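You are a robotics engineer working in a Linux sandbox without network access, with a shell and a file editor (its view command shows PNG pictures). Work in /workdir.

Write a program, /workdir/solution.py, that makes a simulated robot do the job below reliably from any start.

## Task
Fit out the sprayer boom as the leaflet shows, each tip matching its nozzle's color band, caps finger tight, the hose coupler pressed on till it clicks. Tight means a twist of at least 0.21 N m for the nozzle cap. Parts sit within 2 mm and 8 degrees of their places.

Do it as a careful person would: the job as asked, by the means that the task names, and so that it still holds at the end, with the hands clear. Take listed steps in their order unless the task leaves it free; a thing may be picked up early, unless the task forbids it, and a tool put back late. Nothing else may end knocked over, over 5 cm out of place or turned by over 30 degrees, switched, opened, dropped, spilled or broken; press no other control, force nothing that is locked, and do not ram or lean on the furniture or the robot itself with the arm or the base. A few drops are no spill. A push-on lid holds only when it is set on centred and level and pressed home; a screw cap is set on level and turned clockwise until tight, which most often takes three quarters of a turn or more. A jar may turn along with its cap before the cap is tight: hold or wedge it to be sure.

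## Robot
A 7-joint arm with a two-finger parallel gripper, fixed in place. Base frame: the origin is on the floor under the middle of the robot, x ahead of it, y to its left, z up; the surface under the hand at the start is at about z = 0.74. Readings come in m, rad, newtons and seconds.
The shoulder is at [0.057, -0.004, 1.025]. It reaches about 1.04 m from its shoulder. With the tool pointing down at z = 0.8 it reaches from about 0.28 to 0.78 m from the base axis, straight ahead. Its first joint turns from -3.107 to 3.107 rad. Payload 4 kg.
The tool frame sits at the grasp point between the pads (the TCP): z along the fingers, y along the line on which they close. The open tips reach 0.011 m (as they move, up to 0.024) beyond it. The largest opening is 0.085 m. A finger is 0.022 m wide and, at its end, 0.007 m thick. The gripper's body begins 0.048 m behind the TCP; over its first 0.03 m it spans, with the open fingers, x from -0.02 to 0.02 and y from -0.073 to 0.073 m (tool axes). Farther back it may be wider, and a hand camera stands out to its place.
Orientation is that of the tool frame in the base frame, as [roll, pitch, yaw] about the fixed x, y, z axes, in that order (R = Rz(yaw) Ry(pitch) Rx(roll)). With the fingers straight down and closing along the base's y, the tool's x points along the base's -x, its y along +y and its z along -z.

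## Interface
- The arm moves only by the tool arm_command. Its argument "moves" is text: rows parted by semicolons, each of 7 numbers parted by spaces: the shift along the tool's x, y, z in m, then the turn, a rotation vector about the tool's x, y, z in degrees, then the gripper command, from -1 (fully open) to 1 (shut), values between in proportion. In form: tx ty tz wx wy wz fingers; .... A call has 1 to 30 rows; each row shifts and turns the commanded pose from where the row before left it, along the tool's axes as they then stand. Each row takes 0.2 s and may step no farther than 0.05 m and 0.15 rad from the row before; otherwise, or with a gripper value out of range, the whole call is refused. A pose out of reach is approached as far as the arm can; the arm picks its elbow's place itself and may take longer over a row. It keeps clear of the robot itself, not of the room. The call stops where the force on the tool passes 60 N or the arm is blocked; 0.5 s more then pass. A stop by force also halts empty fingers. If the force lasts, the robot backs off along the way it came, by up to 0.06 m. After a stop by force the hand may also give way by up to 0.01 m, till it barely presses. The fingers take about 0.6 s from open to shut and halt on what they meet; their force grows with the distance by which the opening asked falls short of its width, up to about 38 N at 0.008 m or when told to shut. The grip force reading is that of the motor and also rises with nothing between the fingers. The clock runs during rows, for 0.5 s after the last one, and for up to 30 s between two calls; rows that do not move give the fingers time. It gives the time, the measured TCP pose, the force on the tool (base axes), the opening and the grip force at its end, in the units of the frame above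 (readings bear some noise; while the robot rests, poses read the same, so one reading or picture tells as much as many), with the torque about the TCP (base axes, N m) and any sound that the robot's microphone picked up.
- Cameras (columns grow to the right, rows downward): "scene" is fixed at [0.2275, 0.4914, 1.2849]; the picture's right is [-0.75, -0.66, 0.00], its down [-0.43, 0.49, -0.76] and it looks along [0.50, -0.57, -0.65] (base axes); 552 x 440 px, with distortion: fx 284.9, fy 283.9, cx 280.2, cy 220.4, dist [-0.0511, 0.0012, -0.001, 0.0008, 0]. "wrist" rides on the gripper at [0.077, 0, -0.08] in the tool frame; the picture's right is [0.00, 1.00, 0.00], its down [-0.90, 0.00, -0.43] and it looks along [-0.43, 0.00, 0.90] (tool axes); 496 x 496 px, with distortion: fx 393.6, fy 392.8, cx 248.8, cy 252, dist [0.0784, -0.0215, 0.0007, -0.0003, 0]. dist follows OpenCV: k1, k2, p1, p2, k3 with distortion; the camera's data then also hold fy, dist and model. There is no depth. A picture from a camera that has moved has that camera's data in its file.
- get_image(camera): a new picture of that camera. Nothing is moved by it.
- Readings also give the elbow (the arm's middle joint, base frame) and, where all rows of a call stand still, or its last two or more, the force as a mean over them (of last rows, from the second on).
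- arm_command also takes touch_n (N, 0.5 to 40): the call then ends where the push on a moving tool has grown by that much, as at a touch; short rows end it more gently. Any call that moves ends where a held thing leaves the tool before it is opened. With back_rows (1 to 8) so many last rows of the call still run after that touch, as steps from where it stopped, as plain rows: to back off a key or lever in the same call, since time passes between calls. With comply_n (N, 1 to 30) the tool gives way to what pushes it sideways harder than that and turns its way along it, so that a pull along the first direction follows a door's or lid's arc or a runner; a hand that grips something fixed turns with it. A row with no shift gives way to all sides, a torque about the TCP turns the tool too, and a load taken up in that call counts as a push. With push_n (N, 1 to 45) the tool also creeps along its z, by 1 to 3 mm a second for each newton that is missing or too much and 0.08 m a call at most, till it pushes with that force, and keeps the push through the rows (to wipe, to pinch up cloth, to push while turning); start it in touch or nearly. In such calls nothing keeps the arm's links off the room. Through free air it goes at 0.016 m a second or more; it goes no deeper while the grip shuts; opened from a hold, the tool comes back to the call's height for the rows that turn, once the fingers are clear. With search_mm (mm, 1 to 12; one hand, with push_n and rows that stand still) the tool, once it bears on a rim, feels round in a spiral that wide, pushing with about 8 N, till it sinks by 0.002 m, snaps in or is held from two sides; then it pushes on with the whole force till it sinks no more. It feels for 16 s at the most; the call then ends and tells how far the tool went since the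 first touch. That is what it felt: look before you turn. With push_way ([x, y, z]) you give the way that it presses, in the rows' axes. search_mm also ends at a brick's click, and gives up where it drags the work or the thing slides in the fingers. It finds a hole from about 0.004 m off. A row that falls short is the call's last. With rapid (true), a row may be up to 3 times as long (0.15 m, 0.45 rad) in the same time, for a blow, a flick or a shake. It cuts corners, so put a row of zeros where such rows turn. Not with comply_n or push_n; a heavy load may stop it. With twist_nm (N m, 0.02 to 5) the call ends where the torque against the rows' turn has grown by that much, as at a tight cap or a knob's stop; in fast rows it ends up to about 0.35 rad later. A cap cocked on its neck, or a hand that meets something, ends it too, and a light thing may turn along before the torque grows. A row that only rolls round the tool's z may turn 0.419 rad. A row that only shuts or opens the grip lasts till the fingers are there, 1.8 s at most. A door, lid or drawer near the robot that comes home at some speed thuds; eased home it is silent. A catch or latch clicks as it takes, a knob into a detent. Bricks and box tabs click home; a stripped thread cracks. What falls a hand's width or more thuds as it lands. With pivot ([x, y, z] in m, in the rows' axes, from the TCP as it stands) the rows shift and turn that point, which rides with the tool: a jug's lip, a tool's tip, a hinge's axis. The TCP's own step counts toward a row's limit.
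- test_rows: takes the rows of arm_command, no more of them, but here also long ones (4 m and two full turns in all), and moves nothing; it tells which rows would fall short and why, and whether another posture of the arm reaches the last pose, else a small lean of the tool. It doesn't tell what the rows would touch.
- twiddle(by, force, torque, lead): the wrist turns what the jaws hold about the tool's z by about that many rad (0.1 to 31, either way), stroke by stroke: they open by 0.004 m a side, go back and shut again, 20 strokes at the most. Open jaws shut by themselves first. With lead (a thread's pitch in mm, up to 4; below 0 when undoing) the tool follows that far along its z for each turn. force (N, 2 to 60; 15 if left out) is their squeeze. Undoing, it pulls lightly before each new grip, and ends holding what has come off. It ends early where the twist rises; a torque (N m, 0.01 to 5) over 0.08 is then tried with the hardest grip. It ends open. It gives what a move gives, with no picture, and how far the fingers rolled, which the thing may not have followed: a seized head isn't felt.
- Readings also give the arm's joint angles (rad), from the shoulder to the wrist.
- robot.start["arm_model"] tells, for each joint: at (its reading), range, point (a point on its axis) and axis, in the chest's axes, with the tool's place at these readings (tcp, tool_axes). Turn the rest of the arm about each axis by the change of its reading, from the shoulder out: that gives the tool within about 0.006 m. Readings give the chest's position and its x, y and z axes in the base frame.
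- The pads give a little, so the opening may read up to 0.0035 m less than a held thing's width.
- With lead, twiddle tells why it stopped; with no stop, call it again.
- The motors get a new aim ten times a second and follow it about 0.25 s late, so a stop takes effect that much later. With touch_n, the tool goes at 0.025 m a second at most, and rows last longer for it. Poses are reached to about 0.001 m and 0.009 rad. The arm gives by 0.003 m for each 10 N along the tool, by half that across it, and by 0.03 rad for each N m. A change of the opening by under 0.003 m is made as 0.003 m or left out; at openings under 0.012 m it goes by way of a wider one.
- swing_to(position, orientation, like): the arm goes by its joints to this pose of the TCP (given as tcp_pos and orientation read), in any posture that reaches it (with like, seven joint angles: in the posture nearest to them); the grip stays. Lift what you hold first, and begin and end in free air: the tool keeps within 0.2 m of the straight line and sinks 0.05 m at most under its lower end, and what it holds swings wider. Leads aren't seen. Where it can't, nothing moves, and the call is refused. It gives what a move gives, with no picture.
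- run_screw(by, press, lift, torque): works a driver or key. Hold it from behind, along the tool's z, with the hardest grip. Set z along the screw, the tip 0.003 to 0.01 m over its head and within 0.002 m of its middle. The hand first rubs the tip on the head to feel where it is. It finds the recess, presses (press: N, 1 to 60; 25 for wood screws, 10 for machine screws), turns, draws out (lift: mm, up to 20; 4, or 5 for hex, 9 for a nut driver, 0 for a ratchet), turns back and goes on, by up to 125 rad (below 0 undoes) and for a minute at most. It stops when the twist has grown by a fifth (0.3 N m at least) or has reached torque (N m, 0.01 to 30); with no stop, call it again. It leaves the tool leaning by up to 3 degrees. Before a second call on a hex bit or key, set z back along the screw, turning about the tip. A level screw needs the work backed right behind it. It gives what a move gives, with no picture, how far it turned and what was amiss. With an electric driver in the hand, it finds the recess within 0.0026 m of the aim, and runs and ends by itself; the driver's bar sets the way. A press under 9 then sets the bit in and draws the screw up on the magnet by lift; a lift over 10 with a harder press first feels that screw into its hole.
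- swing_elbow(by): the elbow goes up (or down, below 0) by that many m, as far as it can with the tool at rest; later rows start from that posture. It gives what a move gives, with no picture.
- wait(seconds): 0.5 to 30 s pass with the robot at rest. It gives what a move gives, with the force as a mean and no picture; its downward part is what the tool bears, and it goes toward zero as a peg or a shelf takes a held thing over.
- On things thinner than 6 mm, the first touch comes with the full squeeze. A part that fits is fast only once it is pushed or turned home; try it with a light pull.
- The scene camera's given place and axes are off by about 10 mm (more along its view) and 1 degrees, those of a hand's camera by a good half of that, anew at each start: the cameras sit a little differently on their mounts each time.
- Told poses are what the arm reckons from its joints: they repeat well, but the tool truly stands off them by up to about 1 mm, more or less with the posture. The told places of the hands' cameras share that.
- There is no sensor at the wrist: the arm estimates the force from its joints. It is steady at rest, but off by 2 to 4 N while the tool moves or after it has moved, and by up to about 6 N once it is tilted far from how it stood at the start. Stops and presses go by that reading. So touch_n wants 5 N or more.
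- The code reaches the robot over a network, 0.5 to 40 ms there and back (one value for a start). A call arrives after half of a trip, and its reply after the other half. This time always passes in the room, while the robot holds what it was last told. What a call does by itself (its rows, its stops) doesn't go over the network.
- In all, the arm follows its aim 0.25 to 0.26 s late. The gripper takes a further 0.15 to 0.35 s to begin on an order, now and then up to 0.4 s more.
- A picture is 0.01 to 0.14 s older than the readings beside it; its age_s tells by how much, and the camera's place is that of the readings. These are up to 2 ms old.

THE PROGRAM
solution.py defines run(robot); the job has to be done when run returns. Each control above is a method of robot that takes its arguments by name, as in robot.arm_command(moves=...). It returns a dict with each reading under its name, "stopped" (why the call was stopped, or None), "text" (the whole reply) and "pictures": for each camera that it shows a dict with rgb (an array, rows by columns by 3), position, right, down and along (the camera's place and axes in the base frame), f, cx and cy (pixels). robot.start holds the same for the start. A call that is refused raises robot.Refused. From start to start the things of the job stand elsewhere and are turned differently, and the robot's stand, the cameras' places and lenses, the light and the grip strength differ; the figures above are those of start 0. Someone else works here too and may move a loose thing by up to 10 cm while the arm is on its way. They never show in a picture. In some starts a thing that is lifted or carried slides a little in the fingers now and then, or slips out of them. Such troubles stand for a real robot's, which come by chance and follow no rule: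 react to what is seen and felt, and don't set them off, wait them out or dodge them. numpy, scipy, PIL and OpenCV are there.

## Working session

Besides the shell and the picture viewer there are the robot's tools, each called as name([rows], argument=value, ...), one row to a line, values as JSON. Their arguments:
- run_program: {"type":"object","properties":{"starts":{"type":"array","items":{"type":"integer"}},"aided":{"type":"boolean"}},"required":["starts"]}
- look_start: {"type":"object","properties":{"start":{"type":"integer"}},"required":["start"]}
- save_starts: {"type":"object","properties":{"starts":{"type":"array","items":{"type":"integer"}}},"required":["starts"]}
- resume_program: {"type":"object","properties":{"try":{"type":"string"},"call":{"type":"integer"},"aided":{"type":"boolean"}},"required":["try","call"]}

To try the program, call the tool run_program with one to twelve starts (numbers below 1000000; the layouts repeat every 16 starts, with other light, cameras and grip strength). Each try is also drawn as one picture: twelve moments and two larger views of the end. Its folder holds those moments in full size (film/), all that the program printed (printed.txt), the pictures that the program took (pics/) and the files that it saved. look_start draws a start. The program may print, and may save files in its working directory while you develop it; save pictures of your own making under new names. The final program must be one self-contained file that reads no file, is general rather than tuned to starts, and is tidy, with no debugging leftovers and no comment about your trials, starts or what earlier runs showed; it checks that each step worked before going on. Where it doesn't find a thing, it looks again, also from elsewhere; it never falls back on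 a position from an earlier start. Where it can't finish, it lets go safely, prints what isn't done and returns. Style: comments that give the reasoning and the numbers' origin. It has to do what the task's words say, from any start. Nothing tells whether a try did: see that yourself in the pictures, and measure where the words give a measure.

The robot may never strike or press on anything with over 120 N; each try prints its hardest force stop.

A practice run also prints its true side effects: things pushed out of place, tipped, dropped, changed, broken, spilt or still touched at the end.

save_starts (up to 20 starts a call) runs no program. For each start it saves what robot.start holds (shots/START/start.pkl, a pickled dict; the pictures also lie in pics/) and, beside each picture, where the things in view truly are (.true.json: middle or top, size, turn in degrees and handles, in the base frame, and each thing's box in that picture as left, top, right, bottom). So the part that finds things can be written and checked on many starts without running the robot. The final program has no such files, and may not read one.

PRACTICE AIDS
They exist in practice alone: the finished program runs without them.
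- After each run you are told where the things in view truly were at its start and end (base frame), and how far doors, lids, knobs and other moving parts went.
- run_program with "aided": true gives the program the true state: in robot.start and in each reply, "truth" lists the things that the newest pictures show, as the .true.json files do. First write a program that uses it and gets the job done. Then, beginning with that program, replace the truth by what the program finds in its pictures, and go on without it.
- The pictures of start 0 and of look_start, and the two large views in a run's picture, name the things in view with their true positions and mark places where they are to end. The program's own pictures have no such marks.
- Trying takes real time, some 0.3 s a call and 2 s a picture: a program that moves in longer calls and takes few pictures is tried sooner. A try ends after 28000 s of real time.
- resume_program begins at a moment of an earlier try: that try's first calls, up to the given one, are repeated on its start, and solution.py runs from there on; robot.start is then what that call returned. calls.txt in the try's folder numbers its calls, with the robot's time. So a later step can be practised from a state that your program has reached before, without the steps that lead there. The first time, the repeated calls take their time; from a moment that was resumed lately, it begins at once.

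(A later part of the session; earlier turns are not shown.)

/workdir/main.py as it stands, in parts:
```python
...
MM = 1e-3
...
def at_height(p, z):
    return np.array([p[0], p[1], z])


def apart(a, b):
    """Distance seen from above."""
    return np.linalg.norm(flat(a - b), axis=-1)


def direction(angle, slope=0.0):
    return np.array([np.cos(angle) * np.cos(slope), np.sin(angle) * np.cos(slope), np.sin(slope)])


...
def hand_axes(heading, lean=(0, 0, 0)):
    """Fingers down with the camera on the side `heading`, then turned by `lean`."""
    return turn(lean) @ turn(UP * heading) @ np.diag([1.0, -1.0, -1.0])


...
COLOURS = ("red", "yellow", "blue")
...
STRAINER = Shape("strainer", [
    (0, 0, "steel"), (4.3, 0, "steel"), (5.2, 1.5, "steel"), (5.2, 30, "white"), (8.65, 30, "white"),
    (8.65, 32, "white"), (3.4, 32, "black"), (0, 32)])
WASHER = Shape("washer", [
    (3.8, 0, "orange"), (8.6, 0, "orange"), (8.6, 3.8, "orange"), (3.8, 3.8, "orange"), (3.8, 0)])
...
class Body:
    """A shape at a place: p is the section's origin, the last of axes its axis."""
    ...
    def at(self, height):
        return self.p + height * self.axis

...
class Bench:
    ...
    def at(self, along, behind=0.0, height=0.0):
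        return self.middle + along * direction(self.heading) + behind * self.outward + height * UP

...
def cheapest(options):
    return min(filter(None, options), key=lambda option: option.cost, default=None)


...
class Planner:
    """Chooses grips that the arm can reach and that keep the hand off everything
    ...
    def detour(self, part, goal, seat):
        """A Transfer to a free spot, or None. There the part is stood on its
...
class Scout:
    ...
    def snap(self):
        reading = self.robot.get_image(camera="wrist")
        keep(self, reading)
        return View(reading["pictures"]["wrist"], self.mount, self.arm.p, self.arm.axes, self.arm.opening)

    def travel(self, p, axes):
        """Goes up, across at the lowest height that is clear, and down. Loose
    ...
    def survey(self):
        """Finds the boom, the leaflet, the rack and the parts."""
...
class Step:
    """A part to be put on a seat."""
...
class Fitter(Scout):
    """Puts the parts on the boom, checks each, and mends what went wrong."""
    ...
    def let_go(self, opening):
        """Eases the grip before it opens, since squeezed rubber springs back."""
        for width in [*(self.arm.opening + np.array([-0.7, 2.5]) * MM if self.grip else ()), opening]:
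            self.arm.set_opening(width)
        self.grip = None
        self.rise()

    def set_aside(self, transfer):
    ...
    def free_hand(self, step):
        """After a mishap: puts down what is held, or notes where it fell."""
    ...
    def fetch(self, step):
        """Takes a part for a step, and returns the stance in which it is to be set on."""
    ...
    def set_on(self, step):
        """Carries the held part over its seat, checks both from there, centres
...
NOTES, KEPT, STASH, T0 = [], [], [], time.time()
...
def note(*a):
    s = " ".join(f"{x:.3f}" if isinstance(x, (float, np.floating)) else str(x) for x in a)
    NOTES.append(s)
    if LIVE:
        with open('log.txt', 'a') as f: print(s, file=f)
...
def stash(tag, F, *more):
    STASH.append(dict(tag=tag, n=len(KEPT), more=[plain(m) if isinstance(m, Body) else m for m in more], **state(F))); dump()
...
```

View /workdir/runs/054_start601/film.png

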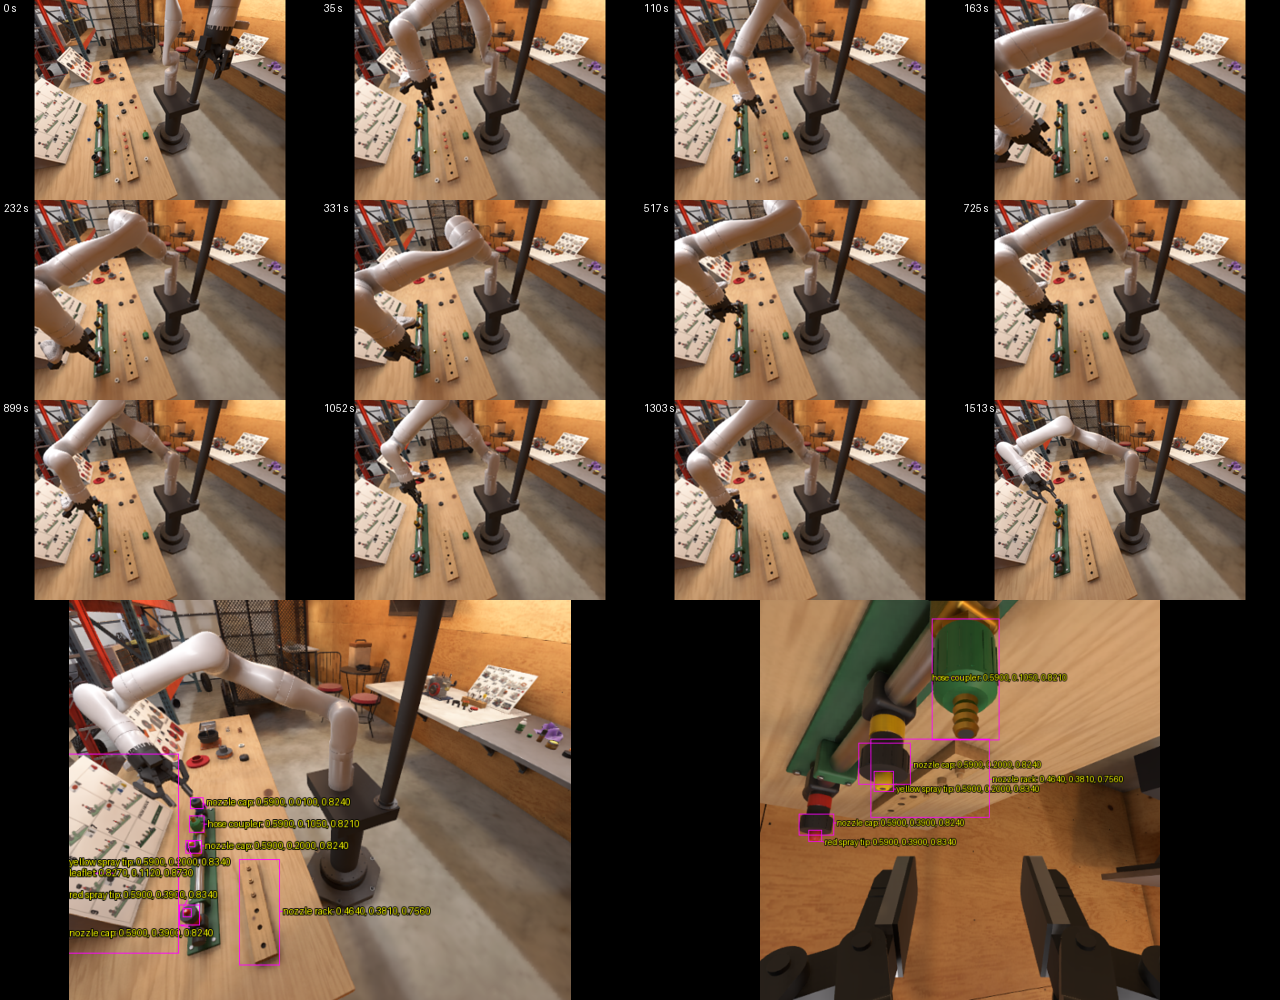

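```bash
cd /workdir && diff -r src_old2 src_pin; echo ------; cat exp_w7.py; echo -----; cat t30.py; cat build.sh lg.sh
```

```text
diff -r src_old2/20_arm.py src_pin/20_arm.py
134c134
<         for count in range(12):
---
>         for count in range(25):
140c140
<             if count and np.linalg.norm(error * [1, 1, 0.7]) < tolerance + count * 0.03 * MM:
---
>             if count and np.linalg.norm(error / [tolerance, tolerance, 0.55 * MM]) < 1 + count / 12:
diff -r src_old2/70_job.py src_pin/70_job.py
10c10
<     STRAINER: (-24.5, -27, -38, 0.3), WASHER: (2.5, 0, -6, -0.6), CAP: (2, -8, -12.3, 3), COUPLER: (3, -17, -19, 3),
---
>     STRAINER: (-24.5, -27, -38, 0.3), WASHER: (0.6, 0, -6, 0), CAP: (2, -8, -12.3, 3), COUPLER: (3, -17, -19, 3),
61a62,77
>     def pinpoint(self, body, stance, others):
>         """Shifts a body level to where it shows from just over a stance. One
>         picture cannot tell nearer from higher, so the hand is also turned across."""
>         arm, (p, axes) = self.arm, stance.pose(12 * MM)
>         arm.width = 60 * MM
>         views, trial = [], body.carried()
>         for turned in (axes @ turn(side * np.pi / 2 * UP) for side in (-1, 1, 0)):
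>             gap = self.bench.clearance(p + hand_points(arm.width) @ turned.T, self.bench.blocks())
>             if arm.ease(p, turned) >= 0 and gap > 4 * MM:
>                 self.travel(p, turned)
>                 views.append(self.snap())
>         if len(views) > 1 and fit([trial], views, [1, 1, 1, 0, 0, 0], others=others) > GOOD_FIT:
>             note("  pinpoint", len(KEPT) - 1, len(views), body.shape.name, (trial.p - body.p) @ axes / MM)
>             stash("pinpoint", self, body, trial, len(views))
>             body.p = at_height(trial.p, body.p[2])
> 
68a85,88
>         if part.shape is WASHER:
>             self.pinpoint(part, stance, bench.near(part.p, [part]))
>             arm.width = stance.opening
>             self.travel(*stance.pose(12 * MM))
157a178,180
>                 if shape is WASHER:
>                     self.pinpoint(seat, transfer.give, bench.fitted_on(seat))
>                     transfer.give.body.p = at_height(seat.p, goal.p[2])
177c200
<         if apart(seen.p, seat.p) < 1.5 * MM:
---
>         if apart(seen.p, seat.p) < 1.5 * MM and step.shape is not WASHER:
180,181c203,204
<         centred = arm.settle(*stance.pose(way), self.grip.point, 0.25 * MM)
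<         if centred:
---
>         centred = arm.settle(*stance.pose(way), self.grip.point, (0.1 if step.shape is WASHER else 0.25) * MM)
>         if centred and step.shape is not WASHER:
------

def run(robot):
    F = Fitter(robot); F.survey(); arm, B = F.arm, F.bench; F.planner = P = Planner(arm, B, F.mount)
    rng = np.random.default_rng()
    def last(p):
        T = [t for t in KEPT[-1]["truth"] if apart(np.array(t["centre"]), p) < 0.03]
        return [next((t for t in T if n in t["name"]), None) for n in ("washer", "strainer")]
    def report(tag, a, b, p):
        d = [int((y["yaw"] - x["yaw"] + 180) % 360 - 180) if x and y else None for x, y in zip(a, b)]; w = b[0]
        note("NOZ", tag, d, w and (np.round((w["centre"] - p) / MM).astype(int).tolist(), w["tilt"]), b[1] and b[1]["centre"][2], a[0] and a[0]["tilt"], len(KEPT) - 1)
    settle = arm.settle
    for colour, k in zip(COLOURS, rng.permutation(3)):
        seat = B.nozzles[colour]; v = VARIANTS[k % len(VARIANTS)]
        HOLDS[WASHER] = (17.5, 1.9, v.get("depth", 2.5))
        for shape in (STRAINER, WASHER):
            step = Step(shape, seat)
            for _ in range(2):
                try:
                    arm.settle = settle
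                    step.stance = F.fetch(step)
                    if shape is WASHER:
                        step.stance.lift += v.get("up", 0) * MM
                        off = v.get("off", 0) * MM * direction(step.stance.heading)
                        arm.settle = lambda p, *more: settle(p + off, *more)
                    F.set_on(step)
                    if shape is WASHER:
                        F.snap(); a = last(seat.p); stash("release", F, seat, step.stance.body, off, v["name"])
                    rise = F.rise; p0 = arm.p
                    F.rise = lambda: (note("  drift", (arm.p - p0) / MM), rise())[1]
                    F.let_go(step.stance.opening); F.rise = rise
                    if shape is WASHER: F.snap(); report(v["name"] + f" z{a[0] and a[0]['centre'][2]} o{KEPT[-2]['opening'] / MM:.1f}", a, last(seat.p), seat.p)
                    break
                except Trouble as e:
                    note("TROUBLE", e); F.free_hand(step); F.lost.clear()
                    if not B.parts(shape): break
    F.travel(at_height(arm.shoulder + 0.4 * direction(-1.58), 1.1), hand_axes(-1.58))
VARIANTS = [dict(name="tight")]
-----
from data import *
from multiprocessing import Pool
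def one(n):
    r=Run(n);out=[]
    for s in r.stash:
        if s['tag']!='release': continue
        i=s['n']-1;k0,k=r.kept[i],r.kept[i+1];seat=body(s['more'][0]);goal=body(s['more'][1])
        held=body(k0['held']).carried(k0['p'],k0['axes']);A=hand_axes(heading_and_lean(k['axes'])[0])
        v=r.view(i);n0=seat.carried();w0=held.carried();q1=fit([w0],[v],[1,1,0,0,0,0],others=[seat]);q2=fit([n0],[v],[1,1,0,0,0,0],others=[w0])
        v=r.view(i+1);fit([seat],[v],[1,1,0,0,0,0]);w=Body(WASHER,seat.at(-6*MM));q=fit([w],[v],[1,1,0,0,0,0],others=[seat])
        g=lambda kk:[t for t in kk['truth'] or [] if 'washer' in t['name'] and apart(np.array(t['centre']),seat.p)<.02]
        a,b=g(k0),g(k)
        kick=(b[0]['yaw']-a[0]['yaw']+180)%360-180 if b and a else 999
        out.append([*(flat(held.p-goal.p)@A)[:2]/MM,*(flat(w0.p-n0.p)@A)[:2]/MM,*(flat(w.p-seat.p)@A)[:2]/MM,(held.p-seat.p)[2]/MM,kick])
    return out
if __name__=='__main__':
    R=np.array(sum(Pool(2).map(one,[d for d in sorted(os.listdir('runs')) if d[:3] in sys.argv[1:]]),[]))
    print('pose xy | picture xy | rest xy | h | kick');print(R[np.lexsort((abs(R[:,-1]),R[:,-2]>5))])
cd /workdir; cat src/[0-9]*.py dbg.py > main.py; cat main.py $1 > solution.py
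for d in "$@"; do echo "== $d"; grep -E "^the |^TROUBLE|^PRINT (Giv|The)|detour" runs/$d/log.txt | sed -E 's/^the ([a-z]+ )?([a-z]{3})[a-z]* on the ([a-z]).*pitch (-?[0-9]+).*/\2>\3\4/; s/^TROUBLE (the (red |blue |yellow )?[a-z]+ )?/!/; s/ detour.*/det/; s/is not where it was seen/moved/; s/Not done.*//; s/lies where it cannot be taken/NOGRIP/; s/is not between the pads/pads/; s/has slid in the fingers/slid/; s/no .* is to be seen/UNSEEN/; s/is not [io]n (its|the) .*/notin/; s/stood askew/askew/; s/did not go onto its seat/noseat/; s/met something.*/met/; s/PRINT The boom.*/DONE/' | uniq -c | sed -E 's/^ *1 //; s/^ *([0-9]+) /\1x/' | tr '\n' ' ' | cut -c1-1500; echo; done
```

```bash
cd /workdir && cat src/60_plan.py
```

```text
# ------------------------------------------------------------------- grips

# Cross sections (z, x from, x to, y from, y to) in mm: of a finger, from the
# middle of its pad's tip edge, and of the hand with its camera, from the TCP.
FINGER = [(0, -11, 11, 0, 8), (-8, -11, 11, 0, 13), (-36, -13, 13, 0, 27), (-38, -19.5, 19.5, 0, 28),
          (-50, -20, 20, 0, 34)]
HAND = [(-28, -22, 22, -58, 58), (-46, -24, 24, -77, 77), (-75, -26, 26, -78, 78), (-83, -68, 52, -72, 72),
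        (-135, -68, 102, -55, 55), (-200, -58, 102, -58, 58), (-340, -60, 60, -60, 60)]
CAMERA = [(-60, 24, 128, -38, 38), (-140, 24, 128, -54, 54)]

# Where a part is gripped, in mm: its width, the height on it, and how far
# behind the fingertips that point lies. The pads do not fit into a nozzle, so
# small parts are held by the very tips; a washer squeezes out unless they span its edge.
HOLDS = {STRAINER: (17.3, 31, 3.8), WASHER: (17.5, 1.9, 2.5), CAP: (33.6, 10.5, 6.5), COUPLER: (31.4, 19, 9),
         **{tip: (12, 9.5, 3.8) for tip in TIPS.values()}}
# The body of a fallen tip lies too near the table, so that is taken by its collar.
FALLEN_HOLDS = {**HOLDS, **{tip: (17.6, 1.15, 3) for tip in TIPS.values()}}
HOVER = 50 * MM           # from this far above, a part or seat is in sight and out of the fingers' shadow
OFFSETS = np.array([0, 5, -5, 7.5, -7.5, 9.3, -9.3]) * MM       # of a part from the middle of the 22 mm wide pads
HEADING_STEP = 5 * DEG


def skin(sections, step):
    """Points about `step` mm apart on the first section and the sides."""
    sections = np.array(sections, float)
    points = []
    for a, b in zip(sections, sections[1:]):
        for z, x0, x1, y0, y1 in np.linspace(a, b, int((a[0] - b[0]) / (1.5 * step)) + 1, endpoint=False):
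            xs, ys = (np.linspace(low, high, int((high - low) / step) + 2) for low, high in ((x0, x1), (y0, y1)))
            points += [(x, y, z) for x in xs for y in ys if z == sections[0, 0] or x in (x0, x1) or y in (y0, y1)]
    return np.array(points) * MM


@functools.lru_cache(maxsize=None)
def hand_points(opening):
    finger = skin(FINGER, 6) + [0, opening / 2, fingertip_reach(opening)]
    return np.concatenate([finger, finger * [1, -1, 1], skin(CAMERA, 18), skin(HAND, 18)])


def cheapest(options):
    return min(filter(None, options), key=lambda option: option.cost, default=None)


class Grip:
    """A way to hold a part: with the part upright, the hand is pitched by
    `pitch`, and the gripped point lies `offset` from the pads' middle line."""

    def __init__(self, part, pitch, offset):
        self.width, height, depth = np.array((HOLDS if part.axis[2] > 0.7 else FALLEN_HOLDS)[part.shape]) * MM
        self.least_width = self.width
        self.point = np.array([offset, 0, fingertip_reach(self.width) - depth])
        axis = pitched(0, pitch).T @ UP
        self.part = Body(part.shape, self.point - height * axis, axis)      # in tool axes

    @property
    def pitch(self):
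        return np.arctan2(-self.part.axis[0], -self.part.axis[2])

    def fits(self):
        """Whether the pads stay off any collar that is wider than the grip."""
        across = np.outer(np.linspace(-1, 1, 9), np.cross(self.part.axis, [0, 1, 0]))
        for radius, height in self.part.shape.section:
            if 2 * radius > self.width + MM:
                chord = self.part.at(height) + across * np.sqrt(radius ** 2 - self.width ** 2 / 4)
                if np.any((abs(chord[:, 0]) < 12 * MM) & (chord[:, 2] < fingertip_reach(self.width) + 0.8 * MM)):
                    return False
        return True

    def pose(self, body, heading):
        """The tool's pose when the part is where `body` is."""
        axes = body.carried().axes @ pitched(heading, self.pitch)
        return body.p - axes @ self.part.p, axes

    def shut_on(self, part):
        """Notes where the part truly is in tool axes; shutting centres it between the pads."""
        self.part = Body(part.shape, part.p * [1, 0, 1], part.axis * [1, 0, 1])


class RoughGrip:
    """Holds a lying part askew or by its ends, where there is no room for a
    proper grip. It may turn between the pads, so it is only laid down elsewhere."""

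    def __init__(self, part, pitch, offset, skew):
        length, radius = part.shape.height, part.shape.radius
        self.width = round(length * abs(np.sin(skew)) + 2 * radius * abs(np.cos(skew)), 4)
        self.least_width, self.pitch, self.skew = min(length, radius), pitch, skew
        self.point = np.array([offset, 0, fingertip_reach(self.least_width) - radius / 2])
        axis = pitched(skew, pitch)[0]
        self.part = Body(part.shape, self.point - length / 2 * axis, axis)

    def pose(self, body, heading):
        axes = pitched(heading + self.skew, self.pitch)
        return body.middle - axes @ self.point, axes

    def shut_on(self, _part):
        """Laying the part down needs no more exact place."""


class Stance:
    """The hand at a part: where it takes it or lets it go, `lift` above its place."""

    def __init__(self, grip, body, heading, opening, lift, cost):
        self.grip, self.body, self.heading = grip, body, heading
        self.opening, self.lift, self.cost = opening, lift, cost

    def pose(self, above=0.0):
        p, axes = self.grip.pose(self.body, self.heading)
        return p + (self.lift + above) * UP, axes


Transfer = collections.namedtuple("Transfer", "cost take give")


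class Planner:
    """Chooses grips that the arm can reach and that keep the hand off everything
    else. A cost of 1 weighs as much as leaning the hand by 15 degrees."""

    def __init__(self, arm, bench, mount):
        self.arm, self.bench, self.mount = arm, bench, mount
        self.failed = []      # poses from which a part could not be taken

    def stances(self, grip, body, giving=False, seat=None, without=()):
        """For each heading, clockwise through the wrist's range, a stance or None.
        The hand stays as much higher as its pads need to clear the table or the
        `seat`; only when `giving` may that be more than a trifle."""
        arm, bench = self.arm, self.bench
        floor = bench.floor(body.middle, below=body.bottom + 3 * MM)
        blocks = bench.blocks([body, *without])
        blocks = blocks[blocks[:, 6] > floor + MM]
        own = apart(blocks[:, :3], seat.p) < 3 * MM if seat else np.zeros(len(blocks), bool)
        blocks, below = blocks[~own], blocks[own]
        if body.lying:
            headings = bearing(body.axis) + np.array([0, np.pi])        # the pads close level
        else:
            headings = arm.azimuth(body.p) + np.arange(36, -36, -1) * HEADING_STEP
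        for heading in headings:
            p, axes = grip.pose(body, heading)
            ease = min(arm.ease(p, axes), arm.ease(p + HOVER * UP, axes))
            shut = p + hand_points(grip.least_width) @ axes.T
            lift = max(0, floor + 0.1 * MM - shut[:, 2].min())
            if ease < 0 or lift > (8 if giving else 1) * MM:
                yield None
                continue
            lift = (below[:, 6] + 0.2 * MM - shut[:, 2:])[bench.beside(shut, below) < 0.5 * MM].max(initial=lift)
            eye = p + axes @ self.mount.place + HOVER * UP
            hidden = not giving and any(other.hides(eye, body.middle[None])[0] for other in bench.near(body.p, [body]))
            likeness = sum(ramp(np.linalg.norm(p - q) / 0.03 + np.linalg.norm(axes - turned), 1.5, 0)
                           for q, turned in self.failed)
            cost = (1.5 * (1 - ease) + 2 * hidden + 2 * likeness + lift / (3 * MM)
                    + 0.1 * abs(arm.roll(p, heading_and_lean(axes)[0])))
            options = []
            # A narrower opening is the last resort in a tight place.
            for spare, penalty in ((12 * MM, 0), (7 * MM, 0.6), (4 * MM, 1.5)):
                gap = bench.clearance(p + lift * UP + hand_points(grip.width + spare) @ axes.T, blocks)
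                if gap > 0:
                    tight = 3 * ramp(gap, 10 * MM, 0) ** 2 + 2 * ramp(gap, 2 * MM, 0)
                    options.append(Stance(grip, body, heading, grip.width + spare, lift, cost + penalty + tight))
                if not -4 * MM < gap < 6 * MM:
                    break
            yield cheapest(options)

    def grips(self, part, goal):
        """The grips that serve both attitudes, with their costs. The hand leans
        by 55 degrees at most: beyond that its body meets the table."""
        tilts = np.array([angle_between(UP, body.axis) for body in (part, goal)])
        for offset in OFFSETS:
            cost = (abs(offset) / (8 * MM)) ** 3
            for pitch, side in itertools.product(tilts.mean() + np.arange(-55, 56, 5) * DEG, (-1, 1)):
                grip, lean = Grip(part, side * pitch, offset), abs(pitch - tilts).max()
                if pitch > -side * DEG and lean < 56 * DEG and grip.fits():
                    yield cost + lean / (15 * DEG), grip
            if part.lying and abs(goal.axis[2]) < 0.3:
                for pitch, skew in itertools.product(np.arange(-40, 41, 10) * DEG, np.arange(0, 180, 15) * DEG):
                    yield 2 + cost + abs(pitch) / (15 * DEG) + abs(np.sin(2 * skew)), RoughGrip(part, pitch, offset, skew)

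    def transfer(self, part, goals, seat=None, without=()):
        """The easiest Transfer of a part to one of some goals of the same slope, or None."""
        best = None
        for cost, grip in sorted(self.grips(part, goals[0]), key=lambda entry: entry[0]) if goals else ():
            if best and cost > best.cost:
                break
            if part.lying and not any(self.stances(grip, part, without=without)):       # quick to rule out
                continue
            give = cheapest(stance for goal in goals for stance in self.stances(grip, goal, True, seat, [part, *without]))
            if give and (not best or cost + give.cost < best.cost):
                take = cheapest(self.stances(grip, part, without=without))
                best = cheapest([best, take and Transfer(cost + take.cost + give.cost, take, give)])
        return best

    def free_spots(self):
        """Places on the table before the boom, the roomiest and easiest to reach first."""
        bench = self.bench
        spots = table_grid(bench.at(0, -0.14), (0.2, 0.06), 0.02, bench.table, bench.heading).reshape(-1, 3)
        room = np.minimum(bench.beside(spots, bench.blocks()).min(axis=1), 0.09)
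        order = np.argsort(0.1 * abs(apart(spots, self.arm.shoulder) - 0.5) - room)
        chosen = []
        for spot in spots[order][room[order] > 0.035]:
            if all(apart(spot, other) > 0.07 for other in chosen):
                chosen.append(spot)
        return chosen[:3]

    @staticmethod
    def rests(shape, spot, slope):
        """A part on a spot, with its axis climbing by `slope` degrees, pointing all ways."""
        for yaw in range(0, 1 if slope == 90 else 360, 30):
            rest = Body(shape, spot, direction(yaw * DEG, slope * DEG))
            rest.p += flat(spot - rest.middle) + (spot[2] - rest.bottom) * UP
            yield rest

    def put_away(self, grip):
        """A stance that stands the held part on a free spot, else lays it there, or None."""
        shape = grip.part.shape
        for slope, spot in itertools.product((90, LYING_SLOPE[shape]), self.free_spots()):
            stance = cheapest(stance for rest in self.rests(shape, spot, slope)
                              for stance in self.stances(grip, rest, giving=True))
            if stance:
                return stance
        return None

    def detour(self, part, goal, seat):
        """A Transfer to a free spot, or None. There the part is stood on its
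        foot; else, if it is squat, let go at a slant from which it rights
        itself; else laid down so that it can be taken anew."""
        for slope in [90] + [65] * (part.shape not in (STRAINER, COUPLER)) + [LYING_SLOPE[part.shape]]:
            rests = [rest for spot in self.free_spots() for rest in self.rests(part.shape, spot, slope)]
            if slope < 45 and part.shape in (STRAINER, COUPLER):
                onward = filter(None, (self.transfer(rest, [goal], seat, [part]) for rest in rests))
                rests = [transfer.take.body for transfer in sorted(onward, key=lambda transfer: transfer.cost)[:6]]
            transfer = self.transfer(part, rests)
            if transfer:
                return transfer
        return None

    def direct(self, part, goal, seat):
        """A Transfer straight to a seat, or None."""
        if part.axis[2] < 0.99 and part.shape not in (STRAINER, COUPLER):
            return None       # a squat part's attitude shows too vaguely for that
        # Off a flat top a washer can only be taken plumb. Where the hand has to
        # lean to reach the nozzle, the washer leans with it and goes in edge first.
        slopes = (90, 78, 66) if part.shape is WASHER else (90,)
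        inward = self.arm.azimuth(goal.p) + np.pi
        goals = (Body(part.shape, goal.p, direction(inward, slope * DEG)) for slope in slopes)
        return next(filter(None, (self.transfer(part, [goal], seat) for goal in goals)), None)

    def stroke(self, cap, nozzle):
        """The run of stances for the best clockwise stroke on a cap."""
        runs = []
        for pitch in np.array([0, -10, 10, -20, 20, -28, 28, -35]) * DEG:
            stances = self.stances(Grip(cap, pitch, 0), cap, True, nozzle)
            groups = itertools.groupby(stances, lambda stance: bool(stance) and stance.cost < 2.2)
            runs += [list(run) for usable, run in groups if usable]
        if not runs:
            raise Trouble("there is no room to turn the cap")
        return max(runs, key=lambda run: len(run) / (1 + abs(run[0].grip.pitch) / (30 * DEG)))
```

```bash
cd /workdir && cp src/65_scout.py src_pin/65_scout.py && diff -rq src src_pin; cat > exp_w8.py <<'EOF'

def run(robot):
    F = Fitter(robot); F.survey(); arm, B = F.arm, F.bench; F.planner = P = Planner(arm, B, F.mount)
    rng = np.random.default_rng()
    def last(p):
        T = [t for t in KEPT[-1]["truth"] if apart(np.array(t["centre"]), p) < 0.03]
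        return [next((t for t in T if n in t["name"]), None) for n in ("washer", "strainer")]
    def report(tag, a, b, p):
        d = [int((y["yaw"] - x["yaw"] + 180) % 360 - 180) if x and y else None for x, y in zip(a, b)]; w = b[0]
        note("NOZ", tag, d, w and (np.round((w["centre"] - p) / MM).astype(int).tolist(), w["tilt"]), b[1] and b[1]["centre"][2], a[0] and a[0]["tilt"], len(KEPT) - 1)
    parts, pin = B.parts, F.pinpoint
    for colour in COLOURS:
        seat = B.nozzles[colour]
        for shape in (STRAINER, WASHER):
            step = Step(shape, seat)
            for _ in range(2):
                try:
                    B.parts = parts
                    if shape is WASHER:
                        low = lambda s: [b for b in parts(s) if b.p[2] < B.table + 3 * MM]
                        if not low(shape):
                            goal = Body(shape, seat.at(0))
                            F.pinpoint = lambda *a: None
                            F.set_aside(cheapest(P.detour(b, goal, seat) for b in parts(shape)))
                        F.pinpoint = pin
                        B.parts = low
                    step.stance = F.fetch(step)
                    F.set_on(step)
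                    if shape is WASHER:
                        F.snap(); a = last(seat.p); stash("release", F, seat, step.stance.body, np.zeros(3), "soft")
                    rise = F.rise; p0 = arm.p
                    F.rise = lambda: (note("  drift", (arm.p - p0) / MM), rise())[1]
                    F.let_go(step.stance.opening); F.rise = rise
                    if shape is WASHER: F.snap(); report(f"soft z{a[0] and a[0]['centre'][2]} o{KEPT[-2]['opening'] / MM:.1f}", a, last(seat.p), seat.p)
                    break
                except Trouble as e:
                    B.parts = parts
                    note("TROUBLE", e); F.free_hand(step); F.lost.clear()
                    if not B.parts(shape): break
    F.travel(at_height(arm.shoulder + 0.4 * direction(-1.58), 1.1), hand_axes(-1.58))
EOF
cat src_pin/[0-9]*.py dbg.py > main.py; cat main.py exp_w8.py > solution.py; python -m py_compile solution.py; cat src/20_arm.py
```

```text
Files src/20_arm.py and src_pin/20_arm.py differ
Files src/70_job.py and src_pin/70_job.py differ

# --------------------------------------------------------------------- arm

TOUCH = 8                 # N; the force reading wanders by up to 6 N in free air


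class Arm:
    """Moves to absolute poses. Rows are steps from the commanded pose, which
    no reading tells, so it is kept here as aim_p and aim_axes."""

    # The last joint ends where the camera faces the robot, so headings are
    # counted from "camera outward" and never turned across that side.
    LOWEST_ROLL = -160 * DEG
    LEAST_STRETCH, MOST_STRETCH = 0.36, 0.975       # just inside the elbow's range

    def __init__(self, robot):
        self.robot = robot
        model = robot.start["arm_model"]
        joints = np.array(model["point"])
        self.shoulder = np.array(robot.start["chest position"]) + at_height(joints[0], joints[1, 2])
        self.upper_arm = np.linalg.norm(joints[3] - joints[1])
        self.forearm = np.linalg.norm(joints[5] - joints[3])
        self.hand = np.linalg.norm(model["tcp"] - joints[5])
        self.width = MAX_OPENING      # the opening asked
        self.clicked = False
        self._note(robot.start)
        self.aim_here()

    def _note(self, reading):
        self.reading = reading
        self.p = np.array(reading["tcp_pos"])
        self.axes = Rotation.from_euler("xyz", reading["orientation"]).as_matrix()
        self.opening = reading["opening"]
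        self.force = np.array(reading.get("mean force", reading["contact_force"]))
        self.clicked |= any(sound in (reading.get("heard") or "") for sound in ("snap", "click"))

    def aim_here(self):
        """Counts the next rows from the measured pose, as the robot does after a stop."""
        self.aim_p, self.aim_axes = self.p, self.axes

    def on_aim(self):
        """Whether the tool is where it was sent, to little over the stated 1 mm and 0.009 rad."""
        return np.linalg.norm(self.p - self.aim_p) < 1.5 * MM and np.linalg.norm(rotvec(self.axes.T @ self.aim_axes)) < 0.012

    def azimuth(self, p):
        return bearing(p - self.shoulder)

    def roll(self, p, heading):
        return wrap(heading - self.azimuth(p), self.LOWEST_ROLL)

    def stretch(self, p, axes):
        """Shoulder-to-wrist distance as a share of the straight arm's."""
        wrist = p - self.hand * axes[:, 2]
        return np.linalg.norm(wrist - self.shoulder) / (self.upper_arm + self.forearm)

    def ease(self, p, axes):
        """How far a pose is from the arm's limits, with the elbow on top: under 0
        is too near, 1 is easy. The wrist bends by 117 degrees at most, and the
        joints beside it end at 175 degrees."""
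        to_wrist = p - self.hand * axes[:, 2] - self.shoulder
        span = np.linalg.norm(to_wrist)
        side = unit(np.cross(UP, to_wrist))
        cosine = (self.forearm ** 2 + span ** 2 - self.upper_arm ** 2) / (2 * self.forearm * span)
        forearm = turn(side * np.arccos(np.clip(cosine, -1, 1))) @ to_wrist / span
        # Where the wrist is nearly straight, the elbow takes up a sideways lean.
        hinge, bend = np.cross(forearm, axes[:, 2]) + 0.3 * side, angle_between(forearm, axes[:, 2]) / DEG
        roll = max(angle_between(hinge, -axes[:, 1]), abs(self.roll(p, heading_and_lean(axes)[0]))) / DEG
        stretch = self.stretch(p, axes)
        return min(1, (self.MOST_STRETCH - stretch) / 0.04, (stretch - self.LEAST_STRETCH) / 0.04, (112 - bend) / 10,
                   (75 - angle_between(hinge, side) / DEG) / 20, (155 - roll) / 20)

    def within_reach(self, p, axes):
        """The pose, leaning outward or inward as little as the arm's length asks."""
        about = np.cross(direction(self.azimuth(p)), UP)
        for _ in range(45):
            stretch = self.stretch(p, axes)
            if self.LEAST_STRETCH <= stretch <= self.MOST_STRETCH:
                break
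            axes = turn(about * DEG * np.sign(stretch - self.LEAST_STRETCH)) @ axes
        return p, axes

    def follow(self, poses, **options):
        """Runs through the poses, in rows short enough to be taken. Returns
        whether all of them were run."""
        rows = []
        p, axes = self.aim_p, self.aim_axes
        for next_p, next_axes in poses:
            count = int(max(np.linalg.norm(next_p - p) / 0.048, np.linalg.norm(rotvec(axes.T @ next_axes)) / 0.145)) + 1
            for left in range(count, 0, -1):
                # The robot takes shifts in whole tenths of a millimetre; the next row makes up the rest.
                shift = np.round(axes.T @ (next_p - p) / left, 4)
                spin = np.round(rotvec(axes.T @ next_axes) / left / DEG, 2)
                p, axes = p + axes @ shift, axes @ turn(spin * DEG)
                numbers = [*shift, *spin, 1 - 2 * self.width / MAX_OPENING]
                rows.append((" ".join(f"{number:.4f}" for number in numbers), p, axes))
        for first in range(0, len(rows), 30):
            batch = rows[first:first + 30]
            self._note(self.robot.arm_command(moves="; ".join(row[0] for row in batch), **options))
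            _, self.aim_p, self.aim_axes = batch[-1]
            if self.reading["stopped"] or "out of reach" in self.reading["text"]:
                note("  STOP", self.reading["stopped"], self.reading["text"].split("]]")[-1].replace("\n", " ")[:150], self.p, self.force, self.reading["joint angles"])
                self.aim_here()
                return False
        return True

    def line(self, start, end, step=35 * MM, turn_step=0.12):
        """Poses along a straight line, turning the way that the wrist allows."""
        (p0, axes0), (p1, axes1) = start, end
        heading0, lean0 = heading_and_lean(axes0)
        heading1, lean1 = heading_and_lean(axes1)
        spin = (self.roll(p1, heading1) - self.roll(p0, heading0)
                + wrap(self.azimuth(p1) - self.azimuth(p0)))
        count = int(max(np.linalg.norm(p1 - p0) / step,
                        (abs(spin) + np.linalg.norm(lean1 - lean0)) / turn_step)) + 1
        return [(p0 + s * (p1 - p0), hand_axes(heading0 + s * spin, lean0 + s * (lean1 - lean0)))
                for s in np.arange(1, count + 1) / count]

    def move(self, p, axes=None, step=35 * MM, **options):
        end = (p, self.aim_axes if axes is None else axes)
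        poses = self.line((self.aim_p, self.aim_axes), end, step)
        # The extra row lets the arm come to rest before a picture is taken.
        return self.follow(poses + [end], **options)

    def feel_to(self, p, axes=None):
        """Moves gently, ending at a touch. Returns whether the way was free."""
        return self.move(p, axes, step=5 * MM, touch_n=TOUCH)

    def settle(self, p, axes, point, tolerance=0.5 * MM):
        """Comes down to a pose so that a point of the tool stands at its place.
        Friction in the joints swallows small corrections and scatters each
        landing by 0.25 mm, so it lands anew, corrected by half the error, till
        one is near enough. Returns whether the way was free."""
        aim = p
        for count in range(12):
            lift = 0 if count else 4 * MM
            way = [(aim + height * UP, axes) for height in (4 * MM, 4 * MM, (4 * MM + lift) / 2, lift, lift)]
            if not self.follow(self.line((self.aim_p, self.aim_axes), way[0], 5 * MM) + way[1:], touch_n=TOUCH):
                return False
            error = p + lift * UP + axes @ point - self.p - self.axes @ point
            if count and np.linalg.norm(error * [1, 1, 0.7]) < tolerance + count * 0.03 * MM:
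                break
            aim = aim + error * (0.5 if count else 1)
        note("   settle", count, error / MM)
        return True

    def set_opening(self, width):
        self.width = np.clip(width, 0, MAX_OPENING)
        self.follow([(self.aim_p, self.aim_axes)] * 2)

    def holds(self):
        """Empty jaws go on to the opening asked, which reads true to 0.5 mm, and rest there."""
        return self.opening > self.width + 0.6 * MM and self.reading["finger_force"] > 2

    def bear(self, force):
        """Steps toward pressing straight down with a force. The arm gives by at
        least 0.15 mm for each newton, so the step never goes too far."""
        self.move(self.aim_p + (self.force - force * UP) * 0.15 * MM)

    def elbow_up(self, p, heading):
        """Swings to a plumb pose in the posture with the elbow on top."""
        like = [self.azimuth(p), 0.3, 0.0, 1.5, 0.0, 1.3, self.roll(p, heading)]
        axes = hand_axes(heading)
        self._note(self.robot.swing_to(
            position=p.tolist(), orientation=Rotation.from_matrix(axes).as_euler("xyz").tolist(),
            like=[float(q) for q in like]))
        self.aim_here()
```

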